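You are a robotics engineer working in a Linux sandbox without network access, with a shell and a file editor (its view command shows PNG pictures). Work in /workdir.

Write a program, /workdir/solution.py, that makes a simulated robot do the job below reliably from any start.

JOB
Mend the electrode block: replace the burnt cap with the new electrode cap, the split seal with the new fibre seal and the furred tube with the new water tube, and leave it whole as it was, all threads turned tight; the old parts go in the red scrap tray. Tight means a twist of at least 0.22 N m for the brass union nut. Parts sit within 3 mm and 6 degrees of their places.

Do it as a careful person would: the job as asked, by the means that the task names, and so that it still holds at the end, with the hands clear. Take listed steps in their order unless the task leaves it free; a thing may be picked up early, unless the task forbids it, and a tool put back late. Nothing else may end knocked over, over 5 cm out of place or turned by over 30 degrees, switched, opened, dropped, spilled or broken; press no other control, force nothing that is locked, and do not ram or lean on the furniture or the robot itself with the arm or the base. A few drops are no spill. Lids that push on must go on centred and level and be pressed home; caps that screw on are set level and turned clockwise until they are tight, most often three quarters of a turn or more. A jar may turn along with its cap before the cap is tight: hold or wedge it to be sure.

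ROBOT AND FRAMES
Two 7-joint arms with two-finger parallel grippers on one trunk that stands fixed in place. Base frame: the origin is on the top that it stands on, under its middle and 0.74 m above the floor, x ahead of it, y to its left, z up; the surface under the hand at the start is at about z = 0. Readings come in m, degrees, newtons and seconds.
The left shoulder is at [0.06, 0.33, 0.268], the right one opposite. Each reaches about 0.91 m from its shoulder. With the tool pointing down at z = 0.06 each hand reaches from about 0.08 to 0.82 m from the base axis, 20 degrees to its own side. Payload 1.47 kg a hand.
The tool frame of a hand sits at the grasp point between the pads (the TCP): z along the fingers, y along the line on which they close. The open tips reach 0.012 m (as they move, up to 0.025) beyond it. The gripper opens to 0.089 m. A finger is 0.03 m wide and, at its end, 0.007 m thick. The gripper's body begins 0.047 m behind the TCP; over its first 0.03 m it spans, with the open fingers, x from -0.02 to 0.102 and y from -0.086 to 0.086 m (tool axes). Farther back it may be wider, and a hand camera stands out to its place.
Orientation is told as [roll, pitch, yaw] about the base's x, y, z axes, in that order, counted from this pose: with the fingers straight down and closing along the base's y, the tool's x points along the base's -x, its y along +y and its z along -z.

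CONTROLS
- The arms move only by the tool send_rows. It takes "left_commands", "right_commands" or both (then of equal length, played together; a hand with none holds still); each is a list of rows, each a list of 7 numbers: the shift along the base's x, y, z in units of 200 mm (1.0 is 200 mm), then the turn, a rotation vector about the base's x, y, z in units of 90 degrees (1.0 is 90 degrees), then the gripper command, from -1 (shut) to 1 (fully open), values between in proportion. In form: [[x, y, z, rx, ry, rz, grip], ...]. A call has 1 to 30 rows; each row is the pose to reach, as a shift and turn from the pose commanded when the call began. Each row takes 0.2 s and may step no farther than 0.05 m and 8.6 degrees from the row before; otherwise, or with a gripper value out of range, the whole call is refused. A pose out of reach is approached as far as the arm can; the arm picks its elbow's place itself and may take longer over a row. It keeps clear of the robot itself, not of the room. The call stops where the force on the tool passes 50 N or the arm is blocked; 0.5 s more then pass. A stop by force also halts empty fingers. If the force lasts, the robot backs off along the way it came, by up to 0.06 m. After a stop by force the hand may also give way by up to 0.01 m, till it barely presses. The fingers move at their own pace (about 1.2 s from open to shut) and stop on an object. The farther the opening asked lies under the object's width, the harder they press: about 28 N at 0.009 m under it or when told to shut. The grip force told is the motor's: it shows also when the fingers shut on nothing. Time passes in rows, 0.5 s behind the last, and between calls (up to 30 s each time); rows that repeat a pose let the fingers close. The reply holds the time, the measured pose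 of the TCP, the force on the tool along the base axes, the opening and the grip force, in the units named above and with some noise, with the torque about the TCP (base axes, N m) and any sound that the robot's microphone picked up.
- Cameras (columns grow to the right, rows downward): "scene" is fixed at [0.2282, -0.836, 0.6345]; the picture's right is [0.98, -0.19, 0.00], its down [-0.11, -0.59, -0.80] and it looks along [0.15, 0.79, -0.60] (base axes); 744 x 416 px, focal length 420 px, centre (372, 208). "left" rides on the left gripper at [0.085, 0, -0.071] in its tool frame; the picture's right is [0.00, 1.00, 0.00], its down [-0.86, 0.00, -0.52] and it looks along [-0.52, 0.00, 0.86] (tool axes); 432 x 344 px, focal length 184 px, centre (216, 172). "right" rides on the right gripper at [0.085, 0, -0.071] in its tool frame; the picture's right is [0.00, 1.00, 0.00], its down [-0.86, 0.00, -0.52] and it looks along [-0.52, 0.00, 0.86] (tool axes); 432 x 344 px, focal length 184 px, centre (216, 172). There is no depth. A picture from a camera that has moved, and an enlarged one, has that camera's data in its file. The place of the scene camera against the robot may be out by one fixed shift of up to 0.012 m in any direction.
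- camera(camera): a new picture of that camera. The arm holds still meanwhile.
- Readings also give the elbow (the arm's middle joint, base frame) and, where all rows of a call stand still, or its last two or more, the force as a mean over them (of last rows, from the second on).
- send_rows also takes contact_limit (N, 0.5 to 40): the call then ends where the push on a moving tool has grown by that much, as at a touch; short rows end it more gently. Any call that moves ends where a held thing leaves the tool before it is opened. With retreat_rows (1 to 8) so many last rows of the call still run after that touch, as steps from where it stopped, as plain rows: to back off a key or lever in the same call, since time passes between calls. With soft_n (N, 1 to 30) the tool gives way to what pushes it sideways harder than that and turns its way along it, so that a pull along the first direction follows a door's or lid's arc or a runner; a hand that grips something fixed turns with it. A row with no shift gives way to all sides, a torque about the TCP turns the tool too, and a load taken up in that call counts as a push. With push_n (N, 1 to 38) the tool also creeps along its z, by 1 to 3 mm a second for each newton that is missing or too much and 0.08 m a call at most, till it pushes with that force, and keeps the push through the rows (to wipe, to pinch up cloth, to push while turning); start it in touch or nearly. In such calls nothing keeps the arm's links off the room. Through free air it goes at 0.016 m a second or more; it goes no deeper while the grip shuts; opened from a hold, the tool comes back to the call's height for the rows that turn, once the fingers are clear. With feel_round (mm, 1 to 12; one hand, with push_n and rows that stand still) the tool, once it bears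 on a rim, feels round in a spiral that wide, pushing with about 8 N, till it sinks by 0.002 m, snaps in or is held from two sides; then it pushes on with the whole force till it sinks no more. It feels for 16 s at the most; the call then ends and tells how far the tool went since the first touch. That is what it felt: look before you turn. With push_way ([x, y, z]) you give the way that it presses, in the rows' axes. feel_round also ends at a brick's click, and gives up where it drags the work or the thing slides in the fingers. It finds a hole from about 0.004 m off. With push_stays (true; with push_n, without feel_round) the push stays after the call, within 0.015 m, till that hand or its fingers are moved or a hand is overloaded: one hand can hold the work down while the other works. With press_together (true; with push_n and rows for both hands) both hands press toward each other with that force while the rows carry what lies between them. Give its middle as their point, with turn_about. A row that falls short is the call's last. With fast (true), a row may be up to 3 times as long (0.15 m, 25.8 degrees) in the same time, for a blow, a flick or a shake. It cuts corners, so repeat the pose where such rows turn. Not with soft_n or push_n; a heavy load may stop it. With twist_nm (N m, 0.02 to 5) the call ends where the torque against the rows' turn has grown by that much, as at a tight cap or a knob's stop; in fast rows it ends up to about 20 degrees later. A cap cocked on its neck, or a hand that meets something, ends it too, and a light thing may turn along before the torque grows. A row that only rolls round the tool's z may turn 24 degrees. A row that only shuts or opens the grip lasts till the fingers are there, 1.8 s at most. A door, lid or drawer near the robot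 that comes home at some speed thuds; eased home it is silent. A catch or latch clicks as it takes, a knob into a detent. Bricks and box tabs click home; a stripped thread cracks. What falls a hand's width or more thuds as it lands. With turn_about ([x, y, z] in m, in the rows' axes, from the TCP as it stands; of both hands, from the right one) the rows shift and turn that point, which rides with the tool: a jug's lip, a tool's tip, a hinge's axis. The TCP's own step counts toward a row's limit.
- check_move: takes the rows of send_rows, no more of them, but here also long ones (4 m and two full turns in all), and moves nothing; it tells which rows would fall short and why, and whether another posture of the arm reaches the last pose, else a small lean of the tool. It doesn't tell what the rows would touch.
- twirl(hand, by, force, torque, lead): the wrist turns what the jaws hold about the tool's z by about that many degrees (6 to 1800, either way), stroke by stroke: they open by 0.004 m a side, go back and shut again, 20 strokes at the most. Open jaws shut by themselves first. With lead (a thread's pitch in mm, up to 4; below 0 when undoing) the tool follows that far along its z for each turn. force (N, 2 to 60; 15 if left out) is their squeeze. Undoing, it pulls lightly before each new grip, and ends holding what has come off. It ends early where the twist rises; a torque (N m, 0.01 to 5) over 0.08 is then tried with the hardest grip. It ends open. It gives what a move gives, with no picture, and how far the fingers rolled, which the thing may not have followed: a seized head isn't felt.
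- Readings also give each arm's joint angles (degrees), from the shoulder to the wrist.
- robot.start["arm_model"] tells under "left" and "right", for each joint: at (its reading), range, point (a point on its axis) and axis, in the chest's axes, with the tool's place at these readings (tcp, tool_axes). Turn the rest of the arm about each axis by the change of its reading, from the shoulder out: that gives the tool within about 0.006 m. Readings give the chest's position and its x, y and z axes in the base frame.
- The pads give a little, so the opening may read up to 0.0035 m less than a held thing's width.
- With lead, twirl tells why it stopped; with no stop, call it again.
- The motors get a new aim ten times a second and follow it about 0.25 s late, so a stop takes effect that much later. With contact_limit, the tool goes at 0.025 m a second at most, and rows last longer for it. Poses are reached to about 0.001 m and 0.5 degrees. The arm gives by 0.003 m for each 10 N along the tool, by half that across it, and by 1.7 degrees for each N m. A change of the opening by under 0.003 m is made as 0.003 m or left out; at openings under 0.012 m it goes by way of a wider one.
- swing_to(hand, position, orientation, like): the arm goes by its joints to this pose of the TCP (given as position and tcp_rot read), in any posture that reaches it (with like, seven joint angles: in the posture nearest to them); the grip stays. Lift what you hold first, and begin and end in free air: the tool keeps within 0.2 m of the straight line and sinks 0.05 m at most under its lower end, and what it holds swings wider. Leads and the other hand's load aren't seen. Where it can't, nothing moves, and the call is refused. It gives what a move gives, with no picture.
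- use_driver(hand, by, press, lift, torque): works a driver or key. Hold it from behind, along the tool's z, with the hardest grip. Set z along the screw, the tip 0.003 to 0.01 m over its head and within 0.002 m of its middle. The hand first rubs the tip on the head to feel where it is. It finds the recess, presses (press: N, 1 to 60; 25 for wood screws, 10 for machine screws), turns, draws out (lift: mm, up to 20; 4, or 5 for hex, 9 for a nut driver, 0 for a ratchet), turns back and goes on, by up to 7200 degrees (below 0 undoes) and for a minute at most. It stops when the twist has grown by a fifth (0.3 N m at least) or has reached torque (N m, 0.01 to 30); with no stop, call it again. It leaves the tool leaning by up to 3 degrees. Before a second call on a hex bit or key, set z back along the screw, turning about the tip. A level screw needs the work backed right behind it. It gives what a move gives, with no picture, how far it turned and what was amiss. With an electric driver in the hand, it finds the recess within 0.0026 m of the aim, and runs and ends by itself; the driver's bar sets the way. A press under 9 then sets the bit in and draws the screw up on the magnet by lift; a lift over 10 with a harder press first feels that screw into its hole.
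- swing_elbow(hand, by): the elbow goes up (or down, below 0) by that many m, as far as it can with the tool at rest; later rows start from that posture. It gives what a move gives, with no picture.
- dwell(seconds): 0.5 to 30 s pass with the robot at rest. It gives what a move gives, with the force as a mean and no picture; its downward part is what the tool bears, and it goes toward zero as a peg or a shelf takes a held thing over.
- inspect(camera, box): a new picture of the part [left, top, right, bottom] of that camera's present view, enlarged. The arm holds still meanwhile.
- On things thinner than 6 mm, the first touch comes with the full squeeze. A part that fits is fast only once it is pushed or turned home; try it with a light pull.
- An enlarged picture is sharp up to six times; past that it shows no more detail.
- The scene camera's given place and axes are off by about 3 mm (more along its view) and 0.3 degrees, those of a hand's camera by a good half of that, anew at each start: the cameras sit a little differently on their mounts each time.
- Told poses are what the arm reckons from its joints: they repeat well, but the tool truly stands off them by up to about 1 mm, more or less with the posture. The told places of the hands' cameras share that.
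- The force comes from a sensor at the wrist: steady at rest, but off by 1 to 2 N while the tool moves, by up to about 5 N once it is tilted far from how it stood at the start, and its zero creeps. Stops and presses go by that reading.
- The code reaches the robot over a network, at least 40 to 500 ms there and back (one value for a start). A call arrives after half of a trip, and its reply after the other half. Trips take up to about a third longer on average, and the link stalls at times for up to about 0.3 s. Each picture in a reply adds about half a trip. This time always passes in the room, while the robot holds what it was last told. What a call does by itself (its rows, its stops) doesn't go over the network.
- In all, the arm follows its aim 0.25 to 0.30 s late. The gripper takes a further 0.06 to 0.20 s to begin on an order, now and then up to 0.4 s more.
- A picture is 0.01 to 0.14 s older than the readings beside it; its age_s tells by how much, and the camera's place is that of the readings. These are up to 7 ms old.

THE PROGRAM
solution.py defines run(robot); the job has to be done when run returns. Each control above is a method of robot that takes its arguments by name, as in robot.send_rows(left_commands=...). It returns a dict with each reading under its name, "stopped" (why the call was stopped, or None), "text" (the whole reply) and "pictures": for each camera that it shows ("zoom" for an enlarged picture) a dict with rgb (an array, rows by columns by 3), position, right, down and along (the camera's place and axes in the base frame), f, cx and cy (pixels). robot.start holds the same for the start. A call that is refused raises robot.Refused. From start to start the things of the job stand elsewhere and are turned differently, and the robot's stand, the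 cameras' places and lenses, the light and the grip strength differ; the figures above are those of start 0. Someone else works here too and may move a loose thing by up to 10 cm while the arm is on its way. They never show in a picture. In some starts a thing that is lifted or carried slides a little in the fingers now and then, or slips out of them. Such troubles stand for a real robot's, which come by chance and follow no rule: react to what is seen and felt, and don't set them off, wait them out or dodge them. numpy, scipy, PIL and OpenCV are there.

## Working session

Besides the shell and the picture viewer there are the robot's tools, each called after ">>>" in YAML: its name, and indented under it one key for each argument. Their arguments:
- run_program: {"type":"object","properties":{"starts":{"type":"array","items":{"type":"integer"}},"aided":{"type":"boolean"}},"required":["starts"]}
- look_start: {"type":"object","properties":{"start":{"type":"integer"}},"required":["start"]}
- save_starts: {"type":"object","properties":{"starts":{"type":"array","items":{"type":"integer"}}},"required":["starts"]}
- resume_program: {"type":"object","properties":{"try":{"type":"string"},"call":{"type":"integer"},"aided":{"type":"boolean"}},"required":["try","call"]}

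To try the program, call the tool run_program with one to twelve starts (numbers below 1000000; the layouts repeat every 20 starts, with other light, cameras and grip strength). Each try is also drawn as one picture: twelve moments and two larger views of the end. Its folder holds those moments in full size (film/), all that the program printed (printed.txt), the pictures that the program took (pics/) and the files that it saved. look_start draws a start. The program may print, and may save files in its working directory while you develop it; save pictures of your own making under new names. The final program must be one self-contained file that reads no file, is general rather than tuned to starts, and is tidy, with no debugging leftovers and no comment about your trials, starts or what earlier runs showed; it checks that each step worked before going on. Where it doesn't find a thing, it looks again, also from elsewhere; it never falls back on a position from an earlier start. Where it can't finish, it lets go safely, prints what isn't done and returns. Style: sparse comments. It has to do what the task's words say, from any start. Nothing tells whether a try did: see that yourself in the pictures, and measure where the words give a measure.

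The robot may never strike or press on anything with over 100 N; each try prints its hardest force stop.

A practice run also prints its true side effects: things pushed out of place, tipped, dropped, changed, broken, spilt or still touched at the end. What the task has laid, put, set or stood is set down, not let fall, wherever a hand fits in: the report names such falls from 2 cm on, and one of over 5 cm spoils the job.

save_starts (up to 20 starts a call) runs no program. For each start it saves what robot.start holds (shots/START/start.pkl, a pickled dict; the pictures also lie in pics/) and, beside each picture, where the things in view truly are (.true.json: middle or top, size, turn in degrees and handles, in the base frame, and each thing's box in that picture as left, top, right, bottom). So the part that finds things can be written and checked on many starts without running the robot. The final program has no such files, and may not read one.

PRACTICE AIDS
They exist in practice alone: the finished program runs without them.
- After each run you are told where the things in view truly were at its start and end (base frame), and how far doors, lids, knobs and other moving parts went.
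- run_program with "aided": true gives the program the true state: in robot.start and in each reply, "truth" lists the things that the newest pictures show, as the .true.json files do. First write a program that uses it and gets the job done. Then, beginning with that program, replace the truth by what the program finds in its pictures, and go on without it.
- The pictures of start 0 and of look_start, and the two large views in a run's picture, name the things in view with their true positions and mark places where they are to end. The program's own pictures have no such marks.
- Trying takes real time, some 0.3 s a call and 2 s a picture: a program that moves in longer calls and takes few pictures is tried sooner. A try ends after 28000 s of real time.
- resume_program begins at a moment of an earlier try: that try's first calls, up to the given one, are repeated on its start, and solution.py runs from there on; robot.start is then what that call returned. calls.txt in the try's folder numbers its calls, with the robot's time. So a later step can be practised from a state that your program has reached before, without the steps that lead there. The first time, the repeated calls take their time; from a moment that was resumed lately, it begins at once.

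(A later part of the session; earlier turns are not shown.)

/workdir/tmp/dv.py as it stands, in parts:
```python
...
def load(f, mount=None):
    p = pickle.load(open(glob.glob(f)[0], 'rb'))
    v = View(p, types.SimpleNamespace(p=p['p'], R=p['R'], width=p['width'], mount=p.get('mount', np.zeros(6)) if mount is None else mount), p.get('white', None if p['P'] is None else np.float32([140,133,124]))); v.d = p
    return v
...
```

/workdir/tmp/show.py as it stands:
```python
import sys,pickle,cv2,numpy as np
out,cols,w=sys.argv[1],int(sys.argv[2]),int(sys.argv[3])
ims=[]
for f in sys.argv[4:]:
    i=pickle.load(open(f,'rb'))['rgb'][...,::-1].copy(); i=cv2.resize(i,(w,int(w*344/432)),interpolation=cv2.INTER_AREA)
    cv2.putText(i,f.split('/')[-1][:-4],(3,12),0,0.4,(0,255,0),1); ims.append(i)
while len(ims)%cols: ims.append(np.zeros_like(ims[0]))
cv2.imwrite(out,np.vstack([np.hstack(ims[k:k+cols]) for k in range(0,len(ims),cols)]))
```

```bash
cd /workdir; grep -v -E "hyp|colour" runs/033_start39/log.txt | cut -c1-200 | sed -n '8,200p'
```

```text
[84s c47 p16] calibrate left [401.19 -14.82  -0.06] [-1.   -1.07 -2.26] [ 0.26 -0.05 -0.02] 0.67
[89s c51 p18] locate [400.82  54.88   0.13] off [ 0.22 -0.29  0.13] q 0.58
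[94s c55 p20] recognise new cap [105.46 192.6   10.32] (array([103.96, 186.93,   0.6 ]), array([0.03, 0.  , 1.  ]), np.float64(0.9125207141671382))
[101s c58 p21] locate [103.66 186.53   0.48] off [-0.3  -0.4  -0.12] q 0.84
[107s c63 p21] grip new cap 0.0196 28.1 [0. 0. 1.] [ 78.11 -14.61   0.  ]
[113s c66 p22] regard new cap was [ 0.53  0.   28.59] [-14.25  -0.  ] seen [ 0.28 -0.37 28.55] [-15.14   0.01] q [0.98 0.93 0.43 0.44 0.91 0.86]
[118s c71 p22] insert new cap None [-0.6  -0.06  1.54]
[125s c75 p22] send_rows ['heard: snap']
[125s c75 p22] press [-0.2  1.8 22.3] [ 0.98 -0.88  1.07]
[127s c78 p23] locate [401.37  55.4  106.18] off [0.54 0.52 0.05] q 0.74
[130s c80 p24] locate [501.01 164.15  18.15] off [3.97 0.84 0.15] q 0.99
[135s c84 p26] locate [401.01 -15.02  -0.24] off [-0.18 -0.19 -0.24] q 0.62
[141s c86 p27] locate [400.83 -14.87  53.73] off [-0.18  0.15 -0.03] q 0.56
[153s c92 p27] undo 0 [ 0.4  0.6 -0.7] [-0.02 -0.12 -0.03] 0.0372 [ 93.8  21.5 -50.2 123.2  23.6  44.9 136.6]
[161s c94 p27] undo 1 [-1.4  3.2  0.9] [ 0.06  0.04 -0.03] 0.0376 [ 95.7  22.7 -52.6 122.6  25.3  46.5 148.7]
[169s c96 p27] undo 2 [-0.5  0.7  0. ] [-0.03 -0.05  0.02] 0.0376 [ 96.1  22.5 -52.9 122.5  25.   46.5 150.3]
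[177s c98 p27] undo 3 [-0.1  0.6 -1. ] [-0.05 -0.03  0.  ] 0.038 [ 95.4  21.9 -52.2 122.5  24.3  46.7 150.8]
[192s c102 p27] lower nut True [0.36 0.14 0.2 ]
[196s c105 p28] locate [401.23 -14.76  48.05] off [0.22 0.25 0.29] q 0.58
[201s c108 p28] grip shank 0.0196 28.0 [0. 0. 1.] [39.66  0.    0.  ]
[206s c111 p29] regard shank was [-0.33 -0.   59.65] [0. 0.] seen [ 0.27 -0.2  59.27] [-0.47 -0.07] q [0.57 0.52 0.27 0.16 0.49 0.46]
[210s c113 p29] insert shank None [ 0.39 -0.43  0.73]
[224s c120 p30] worn? split seal 0.8247422680412371 0.0
[225s c122 p31] locate [399.86 -15.12  61.57] off [-1.15 -0.11 -0.19] q 0.67
[231s c127 p31] grip split seal 0.0289 13.6 [0. 0. 1.] [-47.26   0.     0.  ]
[243s c132 p32] lower split seal True [0.08 0.27 0.27]
[243s c133 p33] red 1.0 [ 322.84 -385.89    4.  ]
[255s c141 p35] recognise seal [339.76 316.57  31.27] (array([340.58, 311.4 ,  25.69]), array([-0.01, -0.01,  1.  ]), np.float64(0.8913543092453573))
[262s c144 p36] locate [340.09 311.51  25.4 ] off [-0.49  0.11 -0.29] q 0.74
[266s c147 p36] grip seal 0.0296 18.6 [0. 0. 1.] [171.21   0.     0.  ]
[273s c150 p37] regard seal was [ 0.05 -0.   24.1 ] [ 0.2 -0. ] seen [-0.59 -0.54 22.98] [ 0.02 -0.15] q [0.84 0.79 0.25 0.18 0.75 0.69]
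[280s c155 p37] insert seal None [-0.55  0.32  0.66]
[281s c156 p37] worn? furred tube 0.0 0.8991596638655462
[282s c158 p38] locate [401.37 -14.88  29.81] off [0.36 0.14 0.05] q 0.78
[284s c160 p39] locate [401.48 -14.48  61.51] off [ 0.47  0.53 -0.24] q 0.6
[286s c162 p40] locate [501.84 163.77   5.98] off [ 0.83 -0.38 -0.02] q 0.61
[292s c165 p40] grip shank 0.0196 27.6 [0. 0. 1.] [39.39  0.    0.  ]
[295s c167 p40] send_rows ['stopped in row 4 (left hand): the held thing left the tool; the commanded pose is now the measured one']
[297s c168 p40] SLIP shank [502.14 163.64  99.98] 0.0 22.6
[300s c172 p42] locate [500.9  164.38   6.02] off [-0.93  0.61  0.04] q 0.59
[307s c177 p42] grip shank 0.02 27.2 [0. 0. 1.] [39.38  0.    0.  ]
[310s c179 p42] send_rows ['stopped in row 4 (left hand): the held thing left the tool; the commanded pose is now the measured one']
[312s c180 p42] SLIP shank [501.63 164.55  99.92] 0.0 22.5
[314s c184 p44] locate [500.96 164.3    5.96] off [ 0.05 -0.08 -0.06] q 0.58
[320s c187 p44] grip shank 0.02 28.6 [0. 0. 1.] [39.41  0.    0.  ]
[325s c190 p45] regard shank was [-0.14 -0.   59.43] [0.4 0. ] seen [ 0.31  0.05 59.  ] [0.26 0.31] q [0.56 0.51 0.26 0.18 0.48 0.43]
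[330s c193 p45] insert shank None [-0.1  -0.06 12.44]
[332s c194 p45] insert shank {'force': 8, 'soft_n': 1} [-0.88  0.41  0.94]
[336s c197 p46] locate [283.05 -11.87  -0.15] off [ 1.05  0.13 -0.15] q 0.73
[342s c201 p46] grip nut 0.038 27.5 [0. 0. 1.] [2.98 0.   0.  ]
[346s c204 p47] regard nut was [-0.33  0.   34.75] [ 0.1 -0. ] seen [-0.12 -0.17 34.27] [ 0.21 -0.12] q [0.87 0.82 0.21 0.1  0.79 0.74]
[356s c209 p47] insert nut None [-0.18 -0.06  0.08]
[368s c215 p47] screw 0 False -143.4 [-3.  -0.7  0.8] [ 0.   -0.04  0.04] 0.0376 16.5
[380s c221 p47] screw 1 False -151.2 [-2.9 -1.   0.4] [ 0.   -0.04  0.04] 0.0376 16.2
[394s c227 p47] screw 2 False -149.2 [-0.1  0.9 -0.2] [-0.04 -0.03 -0.03] 0.0376 16.3
[404s c231 p47] screw 3 True -42.4 [-0.5 -1.8 -0.1] [-0.03  0.07 -0.02] 0.0372 15.4
[414s c242 p47] twists [0.   0.   0.06 0.1  0.13 0.21 0.18 0.26 0.34 0.26 0.42 0.46]
[417s c245 p48] locate [400.89 -14.89  53.76] off [-0.12  0.13  0.  ] q 0.56
[422s c249 p50] locate [400.99 -84.97  -0.11] off [-0.78 -0.15 -0.11] q 0.65
[427s c251 p51] locate [400.83 -84.86  53.84] off [-0.16  0.11 -0.05] q 0.54
[439s c257 p51] undo 0 [-2.6 -0.8 -0.7] [-0.08  0.19 -0.02] 0.038 [ 71.1  24.6 -22.2 110.5  12.2  47.6 139.3]
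[448s c260 p51] undo 1 [-1.3 -2.4 -0.8] [-0.03  0.   -0.03] 0.038 [ 71.6  24.  -22.7 111.4  12.8  46.7 149.2]
[456s c262 p51] undo 2 [-1.1 -2.5 -0.4] [-0.07 -0.18 -0.02] 0.0376 [ 72.5  24.1 -23.9 111.2  13.8  47.2 149. ]
[465s c265 p51] undo 3 [-2.3 -1.1 -1. ] [-0.09  0.03  0.  ] 0.0372 [ 71.7  23.7 -22.9 111.3  12.6  47.1 150.8]
[477s c268 p51] send_rows ['heard: thud', 'stopped in row 16 (left hand): the held thing left the tool; the commanded pose is now the measured one']
[479s c269 p51] SLIP nut [281.88 -83.29  23.1 ] 0.0 22.3
[486s c275 p54] recognise nut [281.83 -83.32  19.  ] None
[500s c282 p57] recognise nut [ 305.38 -199.25    4.21] (array([ 301.53, -193.72,   21.68]), array([-0.  , -0.03, -1.  ]), np.float64(0.7896646764817365))
[511s c285 p58] locate [ 300.74 -193.81   21.8 ] off [-0.79 -0.1   0.12] q 0.54
[515s c288 p58] grip nut 0.0376 27.7 [ 0.  0. -1.] [-5.25  0.    0.  ]
[523s c292 p58] lower nut True [-1.22  0.09 -0.1 ]
[530s c297 p60] recognise nut [ 280.76 -167.88   19.  ] (array([ 281.92, -167.59,   21.  ]), array([-0.01,  0.  , -1.  ]), np.float64(0.7939707176278835))
[541s c300 p61] locate [ 281.57 -167.72   20.8 ] off [-0.35 -0.13 -0.2 ] q 0.56
[547s c305 p61] grip nut 0.0376 27.8 [ 0.  0. -1.] [90. 60. -0.]
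[558s c310 p61] lower nut True [-0.24  0.28 -0.4 ]
[567s c316 p63] recognise nut [ 281.87 -167.65   19.  ] (array([ 279.82, -179.45,   17.91]), array([0.27, 0.96, 0.  ]), np.float64(0.8922452500451721))
[577s c319 p64] locate [ 279.49 -179.62   17.87] off [-0.33 -0.17 -0.04] q 0.93
[578s c320 p64] send_rows ['stopped in row 2 (left hand): the arm was blocked (forearm on something outside); the commanded pose is now the measured one']
[580s c321 p64] send_rows ['heard: pop', 'stopped in row 6 (left hand): the arm was blocked (forearm on something outside); the commanded pose is now the measured one']
[581s c322 p64] swing_elbow ['stopped (left hand): the arm was blocked (forearm on something outside); the commanded pose is now the measured one']
[588s c325 p65] send_rows ['left hand out of reach, approached as far as the arm can: row 6 (row 6: joint 6, 7 at its end (1 is at the shoulder); short by 0.003 m and 23.0 degrees)']
[588s c326 p66] recognise nut [ 282.46 -169.02   19.  ] (array([ 279.9 , -179.43,   18.41]), array([ 0.28,  0.96, -0.  ]), np.float64(0.8897380670868501))
[594s c328 p67] locate [ 279.56 -179.21   17.96] off [-0.34  0.22 -0.45] q 0.87
[596s c330 p67] send_rows ['stopped in row 3 (left hand): the arm was blocked (forearm on something outside); the commanded pose is now the measured one']
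[602s c333 p68] send_rows ['left hand out of reach, approached as far as the arm can: row 6 (row 6: joint 6, 7 at its end (1 is at the shoulder); short by 0.003 m and 23.0 degrees)']
[602s c334 p69] recognise nut [ 282.53 -168.62   19.  ] (array([ 279.83, -179.48,   17.49]), array([0.27, 0.96, 0.01]), np.float64(0.872432432079491))
[608s c336 p70] locate [ 279.56 -179.75   17.36] off [-0.27 -0.27 -0.13] q 0.94
[610s c338 p70] send_rows ['stopped in row 2 (left hand): the arm was blocked (forearm on something outside); the commanded pose is now the measured one']
[616s c341 p71] send_rows ['left hand out of reach, approached as far as the arm can: row 6 (row 6: joint 6, 7 at its end (1 is at the shoulder); short by 0.002 m and 24.0 degrees)']
[616s c342 p72] recognise nut [ 282.53 -169.16   19.  ] (array([ 279.88, -179.21,   17.74]), array([0.27, 0.96, 0.01]), np.float64(0.9102351652169989))
[622s c344 p73] locate [ 279.76 -179.74   17.43] off [-0.12 -0.53 -0.3 ] q 0.92
[624s c346 p73] send_rows ['stopped in row 2 (left hand): the arm was blocked (forearm on something outside); the commanded pose is now the measured one']
[630s c349 p74] send_rows ['left hand out of reach, approached as far as the arm can: row 5 (row 5: joint 6, 7 at its end (1 is at the shoulder); short by 0.001 m and 3.0 degrees)']
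[630s c350 p75] recognise nut [ 282.72 -169.15   19.  ] (array([ 279.99, -179.35,   18.23]), array([0.27, 0.96, 0.01]), np.float64(0.8809550408385602))
[636s c352 p76] locate [ 279.82 -179.64   17.66] off [-0.17 -0.29 -0.58] q 0.92
[638s c354 p76] send_rows ['stopped in row 3 (left hand): the arm was blocked (forearm on something outside); the commanded pose is now the measured one']
```

View /workdir/runs/033_start39/film.png

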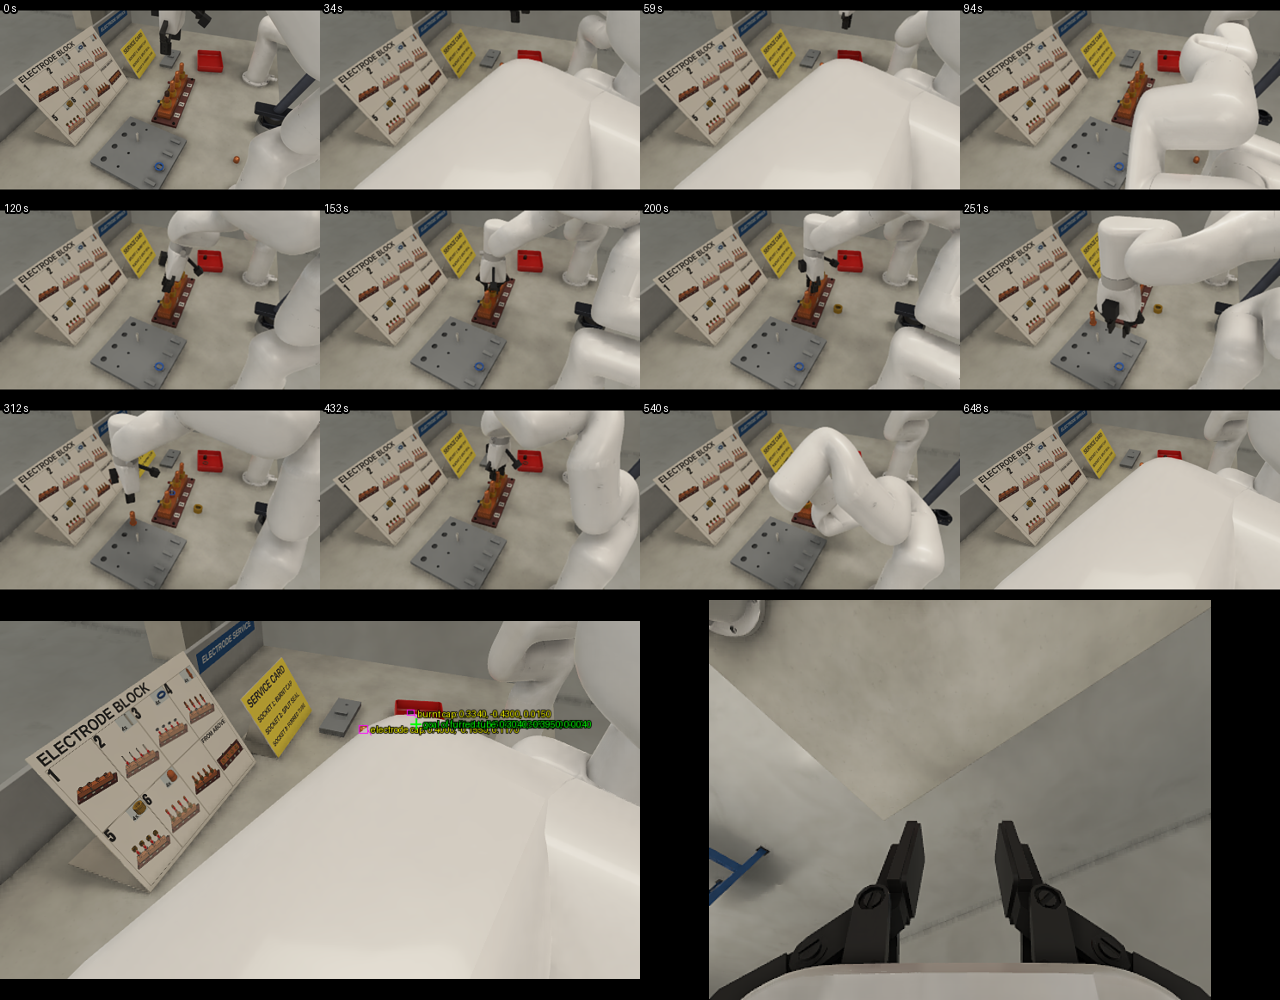

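```bash
cd /workdir && grep -E "^(9[0-9]|10[0-4]) " runs/033_start40/moves.txt | cut -c1-250; grep -E "^(31[7-9]|32[0-3]) " runs/033_start39/moves.txt | cut -c1-250; python - <<'E'
import pickle,numpy as np
np.set_printoptions(precision=3,suppress=True)
m=pickle.load(open('shots/0/start.pkl','rb'))['arm_model']['left']
A=np.array(m['tool_axes']); t=np.array(m['tcp'])
print(m['at'])
for p,a,r in zip(m['point'],m['axis'],m['range']): print(A@(np.array(p)-t), A@np.array(a), r)
E
grep -E "^.* r .*(lower|scrap)" runs/033_start38/moves.txt | cut -c1-250
```

```text
90 151.9 l send<follow<move<settle (1, ([-0.19, -0.77, -0.3 ])) {} -> [348.6 -65.7  87.5] [  0.   -0.1 -13.7] F [ 0.4 -0.2 -0.1] w 0.048 0.1 j [  75   16  -22  123    9   42 -146] 
91 156.2 l send<roll<unscrew<grip (15, ([-0.  ,  0.  ,  1.67])) {} -> [349.5 -64.3  89.1] [  0.2   0.1 -73.3] F [ 3.   2.7 -0.3] w 0.0372 27.7 j [119  40 -72 120  47  56 128] 
92 160.1 l send<roll<roll_to<unscrew (14, ([-0., -0.,  0.])) {} -> [348.9 -65.8  89.7] [-0.1 -0.2  8. ] F [0.1 0.1 0.1] w 0.0475 0.1 j [  79   16  -26  123   10   43 -125] 
93 164.2 l send<roll<unscrew<grip (15, ([-0.01,  0.  ,  1.67])) {} -> [349.2 -64.3  91. ] [  0.3   0.  -51.6] F [ 1.1  3.4 -0.3] w 0.0379 27.4 j [121  43 -75 119  50  59 148] 
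94 168.1 l send<roll<roll_to<unscrew (14, ([-0., -0.,  0.])) {} -> [349.1 -65.6  91. ] [ 0.2 -0.3 10. ] F [ 0.5  0.  -0.1] w 0.048 0.0 j [  79   16  -26  123   10   43 -123] 
95 172.3 l send<roll<unscrew<grip (15, ([-0.01, -0.01,  1.67])) {} -> [349.1 -64.4  92.9] [  0.2   0.  -49.7] F [1.  2.6 0.1] w 0.0379 26.4 j [121  43 -75 119  50  59 150] 
96 176.2 l send<roll<roll_to<unscrew (15, ([-0., -0.,  0.])) {} -> [348.8 -65.3  93.2] [ 0.  -0.6 10.1] F [0.5 0.  0.1] w 0.048 0.1 j [  80   16  -26  123   10   43 -123] 
97 180.5 l send<roll<unscrew<grip (15, ([-0.02, -0.  ,  1.67])) {} -> [348.7 -64.8  94.3] [  0.8   0.3 -49.8] F [0.5 3.1 0.2] w 0.0372 27.6 j [121  43 -75 119  49  59 151] 
98 182.0 l send<follow<move<feel (4, ([0., 0., 7.])) {'contact_limit': 4} -> [348.8 -65.9 102. ] [  0.6   0.1 -50.1] F [ 0.3 -0.3 -0.8] w 0.0372 28.0 j [122  42 -76 119  48  60 151] 
99 183.5 l straighten<travel<carry<lower swing_elbow {'by': 0.2} -> [349.  -65.6 101.3] [  0.6   0.1 -49.7] F [ 0.4  0.1 -0.7] w 0.0372 27.7 j [102  21 -50 121  21  47 169] 
100 185.9 l send<follow<travel<carry (15, ([-127. ,    5.6,  -44.9])) {} -> [274.  -67.7 187.2] [  0.4  -0.1 -25.8] F [ 0.4  0.  -0.9] w 0.0372 27.7 j [ 142   56 -101  120   55   82  176] 
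101 187.0 l send<follow<move<swing (2, ([ 0. ,  0. , 32.8])) {} -> [274.4 -66.8 219.8] [  0.4  -0.1 -25.7] F [ 0.1 -0.4 -0.9] w 0.0372 27.4 j [ 142   57 -105  117   54   87  176] 
102 193.6 l swing<swing_down<travel<carry swing_to {} -> [221.7 -60.  229.8] [-0.1 -0.1 -7.4] F [ 0.7  0.3 -0.8] w 0.0372 28.0 j [  71   -9   -3  126   -1   62 -119] 
103 195.7 l send<follow<swing_down<travel (7, ([   0.3,    0. , -173.4])) {} -> [222.1 -59.8  56.7] [ 0.1  0.  -7.4] F [ 0.3 -0.1 -0.5] w 0.0372 28.1 j [  69    9   -1  139    0   33 -120] 
104 197.6 l send<follow<move<feel (6, ([  0.,   0., -22.])) {'contact_limit': 2.5} -> [222.3 -60.   34.8] [ 0.1  0.  -7.4] F [ 0.2  0.1 -0.1] w 0.0372 28.0 j [  68   12   -1  139    0   29 -120] 
317 575.4 l send<follow<travel<hover (23, ([  20.89,   69.62, -117.55])) {} -> [302.6 -98.2  60.3] [ 0.1 60.4 74.3] F [-1.5  0.4  0.5] w 0.054 0.1 j [ -15   60   46  124 -110  -23   19] 
318 576.8 l straighten<travel<hover<confirm swing_elbow {'by': 0.2} -> [302.8 -98.2  60.6] [ 0.1 60.4 74.3] F [-1.9  0.4  0.3] w 0.054 0.1 j [ 15  46  15 126 -86 -49  10] 
320 578.2 l send<follow<move<grip (2, ([-15.31, -52.89,   9.52])) {} -> [ 301.2 -126.9   58. ] [ 1.4 58.9 77. ] F [-1.2  0.6  0.1] w 0.054 0.1 j [ 18  46  17 124 -83 -45  12] stopped in row 2 (left hand): the arm was blocked (forearm on something out
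321 579.9 l send<follow<move<grip (9, ([-13.71, -24.19, -31.37])) {'contact_limit': 6} -> [ 311.3 -130.2   42.9] [-1.2 58.1 75.9] F [-1.7  0.   0.6] w 0.054 0.0 j [ 18  48  17 123 -80 -44   8] stopped in row 6 (left hand): the arm was blocked (forear
322 581.2 l straighten<travel<both_sides<examine swing_elbow {'by': 0.2} -> [ 310.1 -127.6   40.9] [-2.2 56.5 73.8] F [-1.8  0.4  0.5] w 0.054 0.0 j [ 32  46   3 122 -78 -51  12] stopped (left hand): the arm was blocked (forearm on something outside)
323 585.2 l send<follow<travel<both_sides (17, ([-27.64, -41.42, 137.1 ])) {} -> [ 283.4 -169.1  178.5] [-0.1  0.6 24.7] F [-0.2  0.3  0.4] w 0.0601 0.0 j [  71   57  -19   40 -164  -84   84] 
[42.09, -13.89, -3.91, 116.03, -1.05, 77.7, -141.53]
[0.324 0.249 0.053] [0.003 0.    1.   ] [-175.0, 175.0]
[0.324 0.249 0.053] [-0.67   0.743  0.002] [-116.0, 118.0]
[ 0.375  0.296 -0.232] [-0.176 -0.161  0.971] [-175.0, 175.0]
[ 0.335  0.265 -0.244] [-0.619  0.785  0.018] [-3.0, 181.0]
[ 0.059  0.047 -0.247] [ 0.765  0.608 -0.213] [-175.0, 175.0]
[ 0.059  0.047 -0.247] [-0.622  0.783 -0.   ] [-95.0, 178.0]
[-0.    0.   -0.15] [ 0. -0. -1.] [-175.0, 175.0]
35 74.0 r send<jaws<let_go<scrap (1, ([0., 0., 0.])) {} -> [250.6 -89.1  30.8] [  0.    0.2 -53.6] F [-0.1  0.1  0.1] w 0.0316 0.1 j [ 38  -5  14 162   4  23 -77] 
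132 276.9 r send<jaws<let_go<scrap (1, ([0., 0., 0.])) {} -> [208.7 -72.   28.8] [ -0.3  -0.2 -15.4] F [-0.4 -0.3 -0.1] w 0.0418 0.0 j [  56   -6    4  164    0   22 -105] 
282 589.8 r send<jaws<let_go<scrap (1, ([0., 0., 0.])) {} -> [ 235.5 -130.1   67.2] [ -0.1   0.1 -11.3] F [-0.4 -0.1  0.7] w 0.0195 0.2 j [  55  -22   -8  169   -5   33 -116] 
```

```bash
cd /workdir && grep -E "^(3[1-6]|12[8-9]|13[0-4]|27[8-9]|28[0-4]) " runs/033_start38/moves.txt | cut -c1-250; grep -E "red|lower" runs/033_start38/log.txt; ls runs/033_start38/*scrap* runs/033_start38/*overlook*; python tmp/show.py tmp/a.png 3 500 runs/033_start38/*overlook.pkl runs/033_start38/*scrap.pkl
```

```text
32 69.9 r send<follow<travel<carry (16, ([  -0.64,   -7.54, -165.95])) {} -> [250.7 -88.8  53. ] [  0.    0.2 -53.6] F [-0.1 -0.1 -0.2] w 0.0195 28.0 j [ 39 -10  14 162   6  28 -79] 
33 72.4 r send<follow<move<feel (6, ([  0.,   0., -22.])) {'contact_limit': 2.5} -> [250.6 -89.1  30.8] [  0.    0.2 -53.6] F [-0.1  0.  -0.1] w 0.0195 27.8 j [ 38  -5  14 162   4  23 -77] stopped in row 6 (right hand): the force on the tool changed 
35 74.0 r send<jaws<let_go<scrap (1, ([0., 0., 0.])) {} -> [250.6 -89.1  30.8] [  0.    0.2 -53.6] F [-0.1  0.1  0.1] w 0.0316 0.1 j [ 38  -5  14 162   4  23 -77] 
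36 76.4 r send<follow<move<swing (7, ([  0. ,   0. , 189.2])) {} -> [250.5 -89.3 220.5] [  0.1   0.2 -53.6] F [-0.1  0.  -0.1] w 0.0316 0.0 j [ 40 -33  10 148   6  65 -81] 
129 272.8 r send<follow<travel<carry (21, ([ -42.97,   10.68, -168.95])) {} -> [207.9 -72.4  50.9] [ -0.3  -0.2 -15.4] F [-0.3  0.2 -0.1] w 0.0288 10.3 j [  57  -11    4  164    1   28 -105] 
130 275.2 r send<follow<move<feel (6, ([  0.,   0., -22.])) {'contact_limit': 2.5} -> [208.8 -71.8  28.9] [ -0.3  -0.2 -15.4] F [-0.3  0.1 -0.1] w 0.0288 11.0 j [  56   -6    4  164    0   22 -105] stopped in row 6 (right hand): the force on the tool
132 276.9 r send<jaws<let_go<scrap (1, ([0., 0., 0.])) {} -> [208.7 -72.   28.8] [ -0.3  -0.2 -15.4] F [-0.4 -0.3 -0.1] w 0.0418 0.0 j [  56   -6    4  164    0   22 -105] 
133 279.2 r send<follow<move<swing (7, ([  0. ,  -0. , 191.2])) {} -> [208.5 -72.7 220. ] [ -0.2  -0.2 -15.4] F [-0.5  0.  -0.4] w 0.0418 0.0 j [  57  -34    3  149    2   66 -106] 
134 281.5 r swing<swing<park<use swing_to {} -> [ 398.5 -345.4  275.5] [ -0.2   0.  -70. ] F [-0.4  0.  -0.1] w 0.0418 0.0 j [  -1  -27   -1  135   -1   72 -112] 
278 584.7 r send<follow<travel<carry (21, ([ -16.57,  -46.33, -130.99])) {} -> [ 235.1 -130.3   88.9] [ -0.1   0.1 -11.2] F [-0.5 -0.2  0.7] w 0.0077 27.7 j [  55  -27   -8  168   -5   39 -116] 
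279 586.7 r send<follow<move<feel (6, ([  0.,   0., -22.])) {'contact_limit': 2.5} -> [ 235.3 -130.4   67.3] [ -0.1   0.1 -11.3] F [-0.4 -0.3  0.6] w 0.0077 28.3 j [  55  -22   -8  169   -5   33 -116] 
280 587.9 r send<follow<move<feel (6, ([  0.,   0., -12.])) {'contact_limit': 2.5} -> [ 235.5 -130.    67.3] [ -0.1   0.1 -11.3] F [-0.5 -0.3  1.4] w 0.0077 27.5 j [  55  -22   -8  169   -5   33 -116] stopped in row 2 (right hand): the force on the t
282 589.8 r send<jaws<let_go<scrap (1, ([0., 0., 0.])) {} -> [ 235.5 -130.1   67.2] [ -0.1   0.1 -11.3] F [-0.4 -0.1  0.7] w 0.0195 0.2 j [  55  -22   -8  169   -5   33 -116] 
283 591.9 r send<follow<move<swing (6, ([  0. ,   0. , 152.8])) {} -> [ 235.1 -130.5  220.2] [  0.    0.1 -11.2] F [-0.4 -0.1  0.4] w 0.0195 0.1 j [  55  -42   -6  154   -4   69 -116] 
284 594.2 r swing<swing<park<use swing_to {} -> [ 380.1 -376.1  275.8] [ -0.1   0.  -67.9] F [-0.2 -0.1  0.6] w 0.0195 0.2 j [  -6  -30   -2  137   -1   73 -120] 
[72s c33 p11] lower burnt cap True [-0.29 -0.02 -0.14]
[72s c34 p12] red 1.0 [250.84 -89.01   4.  ]
[216s c100 p27] lower nut True [0.04 0.09 0.5 ]
[275s c130 p32] lower split seal True [-0.18  1.17 -0.05]
[275s c131 p33] red 1.0 [208.9  -73.09   4.  ]
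[319s c152 p37] worn? furred tube 0.0 0.959349593495935
[526s c247 p47] lower nut True [0.57 0.29 0.  ]
[566s c269 p50] worn? furred tube 0.824 0.0
[567s c271 p51]    colour furred tube 0.91
[573s c274 p51] grip furred tube 0.0077 28.4 [0. 0. 1.] [-29.16   0.     0.  ]
[588s c280 p52] lower furred tube True [ 0.87 -0.04  0.49]
[588s c281 p53] red 1.0 [ 234.46 -130.04    4.  ]
runs/033_start38/011_overlook.pkl
runs/033_start38/012_scrap.pkl
runs/033_start38/032_overlook.pkl
runs/033_start38/033_scrap.pkl
runs/033_start38/052_overlook.pkl
runs/033_start38/053_scrap.pkl
```

View /workdir/tmp/a.png

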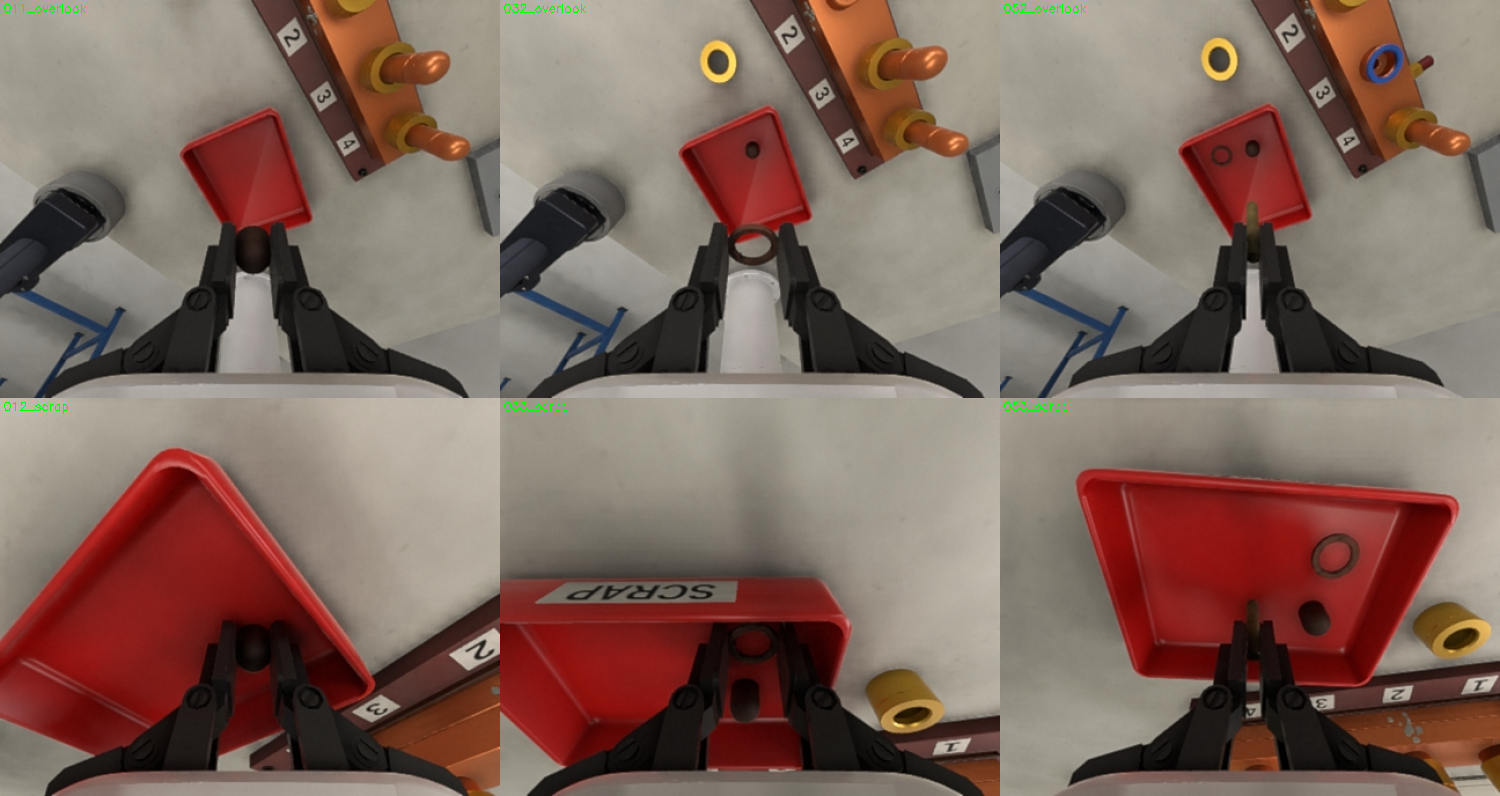

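```bash
cd /workdir && cat build.sh && wc -l src/*.py && cat src/p1_arm.py
```

```text
#!/bin/sh
# build.sh [dev]: joins the parts into solution.py
cd /workdir
if [ "$1" = dev ]; then cat src/p1_arm.py src/p2_fit.py src/p2_shapes.py src/p3_find.py src/p4_work.py src/p5_job.py $2 src/dev_hook.py > solution.py
else cat src/p1_arm.py src/p2_fit.py src/p2_shapes.py src/p3_find.py src/p4_work.py src/p5_job.py | grep -v '# dev$' > solution.py; fi
python -m pyflakes solution.py 2>/dev/null || python -m py_compile solution.py
  148 src/aided_job.py
   91 src/dev_base.py
   47 src/dev_hook.py
    9 src/dev_resume.py
  307 src/p1_arm.py
  245 src/p2_fit.py
   27 src/p2_shapes.py
  243 src/p3_find.py
  345 src/p4_work.py
  217 src/p5_job.py
 1679 total
"""Mends the electrode block: a new cap on socket 1, a new seal in 2 and a new tube in 3."""
from collections import namedtuple
from contextlib import suppress
from copy import copy
from itertools import chain, combinations, product, repeat

import cv2
import numpy as np
from scipy import ndimage
from scipy.spatial.transform import Rotation

UP = np.array([0.0, 0.0, 1.0])
DOWN = np.diag([-1.0, 1.0, -1.0])
STILL = np.zeros(3), np.zeros(3)
FULL_OPENING = 0.0888
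NEAR, FAR = 0.225, 0.69

Blob = namedtuple("Blob", "middle length width heading")
Fit = namedtuple("Fit", "origin axis quality")


class Trouble(Exception):
    """A step did not work."""


class Unreachable(Trouble):
    """The arm cannot get to a pose."""


class Slipped(Trouble):
    """The fingers have lost their hold on the part."""


def unit(v):
    return v / np.linalg.norm(v, axis=-1, keepdims=True)


def wrap(degrees):
    return (degrees + 180) % 360 - 180


def heading(degrees):
    return np.array([np.cos(np.radians(degrees)), np.sin(np.radians(degrees)), 0.0])


def bearing(v):
    return np.degrees(np.arctan2(v[1], v[0]))


def at_height(p, z):
    return np.array([p[0], p[1], z])


def apart(a, b):
    return np.linalg.norm(np.asarray(a)[..., :2] - np.asarray(b)[..., :2], axis=-1)


def turned(vector):
    return Rotation.from_rotvec(vector).as_matrix()


def aligning(a, b):
    """The least turn that takes one direction into another."""
    normal = np.cross(a, b)
    return turned(normal * np.arctan2(np.linalg.norm(normal), a @ b) / max(np.linalg.norm(normal), 1e-9))


def attitude(yaw, pitch=0.0, roll=0.0):
    return Rotation.from_euler("xyz", [roll, pitch, yaw], degrees=True).as_matrix() @ DOWN


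def angles(R):
    """Yaw, pitch and roll of a tool attitude."""
    return Rotation.from_matrix(R @ DOWN.T).as_euler("xyz", degrees=True)[::-1]


def tip_reach(opening):
    """How far the fingertips stand beyond the TCP."""
    return np.interp(opening, [0, 0.008, 0.02, 0.03, 0.038, 0.046, 0.06, 0.075, FULL_OPENING],
                     [0.0244, 0.0252, 0.0254, 0.0252, 0.0244, 0.0235, 0.021, 0.0174, 0.0127])


class Arm:
    def __init__(self, robot, side):
        self.robot, self.side = robot, side
        self.sign = 1 if side == "left" else -1
        self.model = {k: np.array(v, float) for k, v in robot.start["arm_model"][side].items()}
        self.chest = np.array(robot.start["chest position"])
        self.shoulder = self.model["point"][0] + self.chest
        self.opening = FULL_OPENING
        self.held, self.grasp = None, None
        self.mount, self.sounds = np.zeros(6), []
        self.read(robot.start)
        self.first_view = View(robot.start["pictures"][side], self)

    def read(self, reply):
        def value(name):
            return np.array(reply[f"{self.side}_{name}"], float)
        self.p, self.R = value("position"), attitude(*value("tcp_rot")[::-1])
        self.force, self.torque = value("wrist_force"), value("wrist_torque")
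        self.width, self.squeeze = float(value("gripper_width")), float(value("grip_force"))
        self.joints, self.elbow = value("joint angles"), value("elbow")
        self.stop = reply["stopped"] or ""
        self.sounds += [line for line in reply["text"].splitlines() if line.startswith("heard")]

    def call(self, control, **arguments):
        try:
            self.read(getattr(self.robot, control)(**arguments))
        except self.robot.Refused as refusal:
            raise Unreachable(f"the {self.side} arm refused a move ({refusal})") from None
        if self.held and ("left the tool" in self.stop or not self.grips(self.held)):
            part, self.held = self.held, None
            raise Slipped(f"the {part.name} slipped")

    def grips(self, part):
        return self.squeeze > 2 and -0.005 < self.width - part.width < 0.002

    def azimuth(self, p):
        return bearing(p - self.shoulder)

    def radius(self, p):
        return apart(p, self.shoulder)

    def reaches(self, p):
        """Whether the hand gets there without meeting the other arm's base."""
        return (self.radius(p) < FAR + 0.05) & (apart(p, self.shoulder * [1, -1, 1]) > 0.27)

    def wrist(self, p, yaw):
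        """The last joint's angle for this yaw, with the elbow up; its range ends at 175 degrees."""
        return wrap(180 + self.sign * (yaw - self.azimuth(p)))

    def yaw(self, p, wrist):
        return self.azimuth(p) + self.sign * (wrist - 180)

    def straighten(self, within=0.1):
        """Raises an elbow that has wandered to one side, where it would meet the trunk."""
        if abs((self.elbow - self.shoulder) @ heading(self.azimuth(self.p) + 90)) > within:
            self.call("swing_elbow", hand=self.side, by=0.2)

    def forward(self, joints):
        R, shift, axes, points = np.eye(3), np.zeros(3), [], []
        for axis, point, angle in zip(self.model["axis"], self.model["point"], np.radians(joints - self.model["at"])):
            axes.append(R @ axis)
            points.append(R @ point + shift)
            step = turned(unit(axis) * angle)
            shift, R = shift + R @ (point - step @ point), R @ step
        p = R @ self.model["tcp"] + shift
        jacobian = np.vstack([np.cross(axes, p - np.array(points)).T, np.transpose(axes)])
        return p + self.chest, R @ self.model["tool_axes"].T, jacobian

    def posture(self, p, R):
        """Joint angles with the elbow up, or None where these do not reach the pose."""
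        joints = np.array([-self.sign * self.azimuth(p), 0, 0, 120, 0, 60, self.wrist(p, angles(R)[0])])
        free = [0, 1, 3, 4, 5, 6]
        for _ in range(60):
            here, axes, J = self.forward(joints)
            error = np.r_[p - here, Rotation.from_matrix(R @ axes.T).as_rotvec()]
            if np.linalg.norm(error) < 2e-4:
                joints[6] = wrap(joints[6])
                low, high = self.model["range"].T
                return joints if np.all((joints > low + 1) & (joints < high - 1)) else None
            J = J[:, free]
            joints[free] += np.clip(np.degrees(J.T @ np.linalg.solve(J @ J.T + 1e-4 * np.eye(6), error)), -15, 15)
        return None

    def swing(self, p, R):
        """Goes by the joints to a pose high over the bench, in stages if it is far round, and ends with the elbow up."""
        if self.p[2] < 0.2:
            self.move(at_height(self.aloft(self.p), 0.22))
        poses = self.arc((self.p, self.R), (p, R))
        stages = int(abs(self.azimuth(p) - self.azimuth(self.p)) / 100) + 1
        for stage in range(1, stages + 1):
            p, R = poses[len(poses) * stage // stages - 1]
            like = self.posture(p, R)
            options = {} if like is None else {"like": like.tolist()}
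            self.call("swing_to", hand=self.side, position=p.tolist(), orientation=angles(R)[::-1].tolist(), **options)

    def send(self, steps, **options):
        """Plays (shift in m, turn in degrees) steps, each counted from the present pose."""
        grip = float(np.clip(2 * self.opening / FULL_OPENING - 1, -1, 1))
        rows = [[*map(float, np.divide(shift, 0.2)), *map(float, np.divide(turn, 90)), grip] for shift, turn in steps]
        self.call("send_rows", **{f"{self.side}_commands": rows}, **options)
        return bool(self.stop)

    def follow(self, poses, **options):
        """Runs through the poses and tells whether something stopped the arm."""
        for first in range(0, len(poses), 30):
            steps = [(p - self.p, Rotation.from_matrix(R @ self.R.T).as_rotvec(degrees=True))
                     for p, R in poses[first:first + 30]]
            if self.send(steps, **options):
                return True
        return False

    def line(self, start, end, step):
        (p0, R0), (p1, R1) = start, end
        turn = Rotation.from_matrix(R1 @ R0.T).as_rotvec()
        count = int(max(1, np.ceil(np.linalg.norm(p1 - p0) / step), np.ceil(np.degrees(np.linalg.norm(turn)) / 8)))
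        return [(p0 + (p1 - p0) * t, turned(turn * t) @ R0) for t in np.arange(1, count + 1) / count]

    def move(self, p, R=None, step=0.03, **options):
        return self.follow(self.line((self.p, self.R), (p, self.R if R is None else R), step), **options)

    def arc(self, start, end):
        """Poses round the shoulder that keep the last joint within its range."""
        def polar(p, R):
            yaw, pitch, roll = angles(R)
            return np.array([self.azimuth(p), self.radius(p), p[2], self.wrist(p, yaw), pitch, roll])

        def pose(v):
            p = at_height(self.shoulder + v[1] * heading(v[0]), v[2])
            return p, attitude(self.yaw(p, v[3]), v[4], v[5])
        a, b = polar(*start), polar(*end)
        d = b - a
        length = np.linalg.norm([np.radians(d[0]) * max(a[1], b[1]), d[1], d[2]])
        turn = np.linalg.norm([d[0] + self.sign * d[3], d[4], d[5]])
        count = int(max(1, np.ceil(length / 0.04), np.ceil(turn / 8)))
        return [pose(a + d * t) for t in np.arange(1, count + 1) / count]

    def lean(self, p):
        """The tilt that lets the tool reach a point close to its own base or far from it."""
        degrees = np.interp(self.radius(p), [0.09, NEAR, FAR, 0.82], [30, 0, 0, -30])
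        return turned(heading(self.azimuth(p) + 90) * np.radians(degrees))

    def aloft(self, p):
        """The point over p from which the hand and its load pass above everything."""
        hang = self.rest()[0][2] if self.held else 0.0
        radius = np.clip(self.radius(p), NEAR - 0.025, FAR + 0.01)
        return at_height(self.shoulder + radius * heading(self.azimuth(p)), max(p[2], 0.152 + max(hang, 0.026)))

    def rest(self):
        """In the tool's frame: the point on which the held part would be set down, and the way that is then up."""
        (origin, axis), shape = self.grasp, self.held.shape
        if abs(axis[2]) > 0.71:
            return (origin, axis) if axis[2] < 0 else (origin + axis * shape.high, -axis)
        up = unit(axis * axis[2] - UP)
        return origin + axis * shape.high / 2 - up * shape.radius, up

    def travel(self, p, R):
        """Goes to the pose over the top of everything."""
        here, rise, over = (self.p, self.R), (self.aloft(self.p), self.R), (self.aloft(p), R)
        if apart(p, self.p) < 0.02 and self.askew(R) < 17:
            stopped = self.move(p, R, 0.025)
        elif not self.held and self.p[2] > 0.25 and abs(self.azimuth(p) - self.azimuth(self.p)) > 45:
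            stopped = self.swing_down(p, R)
        else:
            self.straighten()
            stopped = self.follow(self.line(here, rise, 0.025) + self.arc(rise, over) + self.line(over, (p, R), 0.03))
        if not stopped and not self.at(p, R):
            log('NOTE', 'short', self.p * 1000, p * 1000, self.joints)  # dev
            stopped = self.swing_down(p, R)
        if stopped or not self.at(p, R):
            raise Unreachable(f"the {self.side} arm did not get to {np.round(p, 3)}")
        self.straighten()

    def swing_down(self, p, R):
        over = self.aloft(p)
        self.swing(over + UP * max(0.23 - over[2], 0.04 if self.held else 0), R)
        return self.follow(self.line((self.p, self.R), (over, R), 0.03) + self.line((over, R), (p, R), 0.03))

    def at(self, p, R):
        return np.linalg.norm(self.p - p) < 0.006 and self.askew(R) < 3

    def askew(self, R):
        return np.degrees(Rotation.from_matrix(R @ self.R.T).magnitude())

    def settle(self, target, R, point=(0, 0, 0), within=0.0005):
        """Brings a point of the tool exactly to the target."""
        for _ in range(4):
            aim = R if self.askew(R) > 0.7 else self.R
            if aim is self.R and np.abs(target - self.p - aim @ point).max() < within:
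                return
            self.move(target - aim @ point, aim)

    def feel(self, shift, limit=3.0, step=0.003):
        """Moves until something is touched and tells whether it was."""
        return self.move(self.p + shift, step=step, contact_limit=limit)

    def press(self, force, rows=8, **options):
        self.send([STILL] * rows, push_n=force, push_way=[0, 0, -1], **options)

    def roll(self, degrees, rise=0.0, opening=None, **options):
        """Turns the tool about its own axis, counter-clockwise seen from above, once the jaws are set."""
        count, back = int(abs(degrees) / 23) + 1, -self.R[:, 2]
        steps = [(back * rise * t, back * degrees * t) for t in np.arange(1, count + 1) / count]
        if opening is not None:
            self.opening, steps = opening, [STILL] + steps
        return self.send(steps, **options)

    def roll_to(self, wrist, **options):
        return self.roll(self.sign * (wrist - self.joints[6]), **options)

    def jaws(self, opening):
        self.opening = opening
        self.send([STILL])

    def look(self, point=None, radius=0.03):
        """A wide picture, or an enlarged one of what lies within the radius of a point."""
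        if point is None:
            return View(self.robot.camera(camera=self.side)["pictures"][self.side], self, self.first_view.white)
        view = self.first_view
        p, R, _ = view.hand
        point = p + R @ self.R.T @ (point - self.p)
        size = np.array(view.rgb.shape[1::-1])
        half = size * np.clip(view.f * radius / ((point - view.eye) @ view.axes[2]) / size[1], 1 / 12, 1 / 2)
        middle = np.clip(view.project(point), half, size - half)
        box = np.round(np.r_[middle - half, middle + half]).astype(int).tolist()
        return View(self.robot.inspect(camera=self.side, box=box)["pictures"]["zoom"], self, view.white)
```

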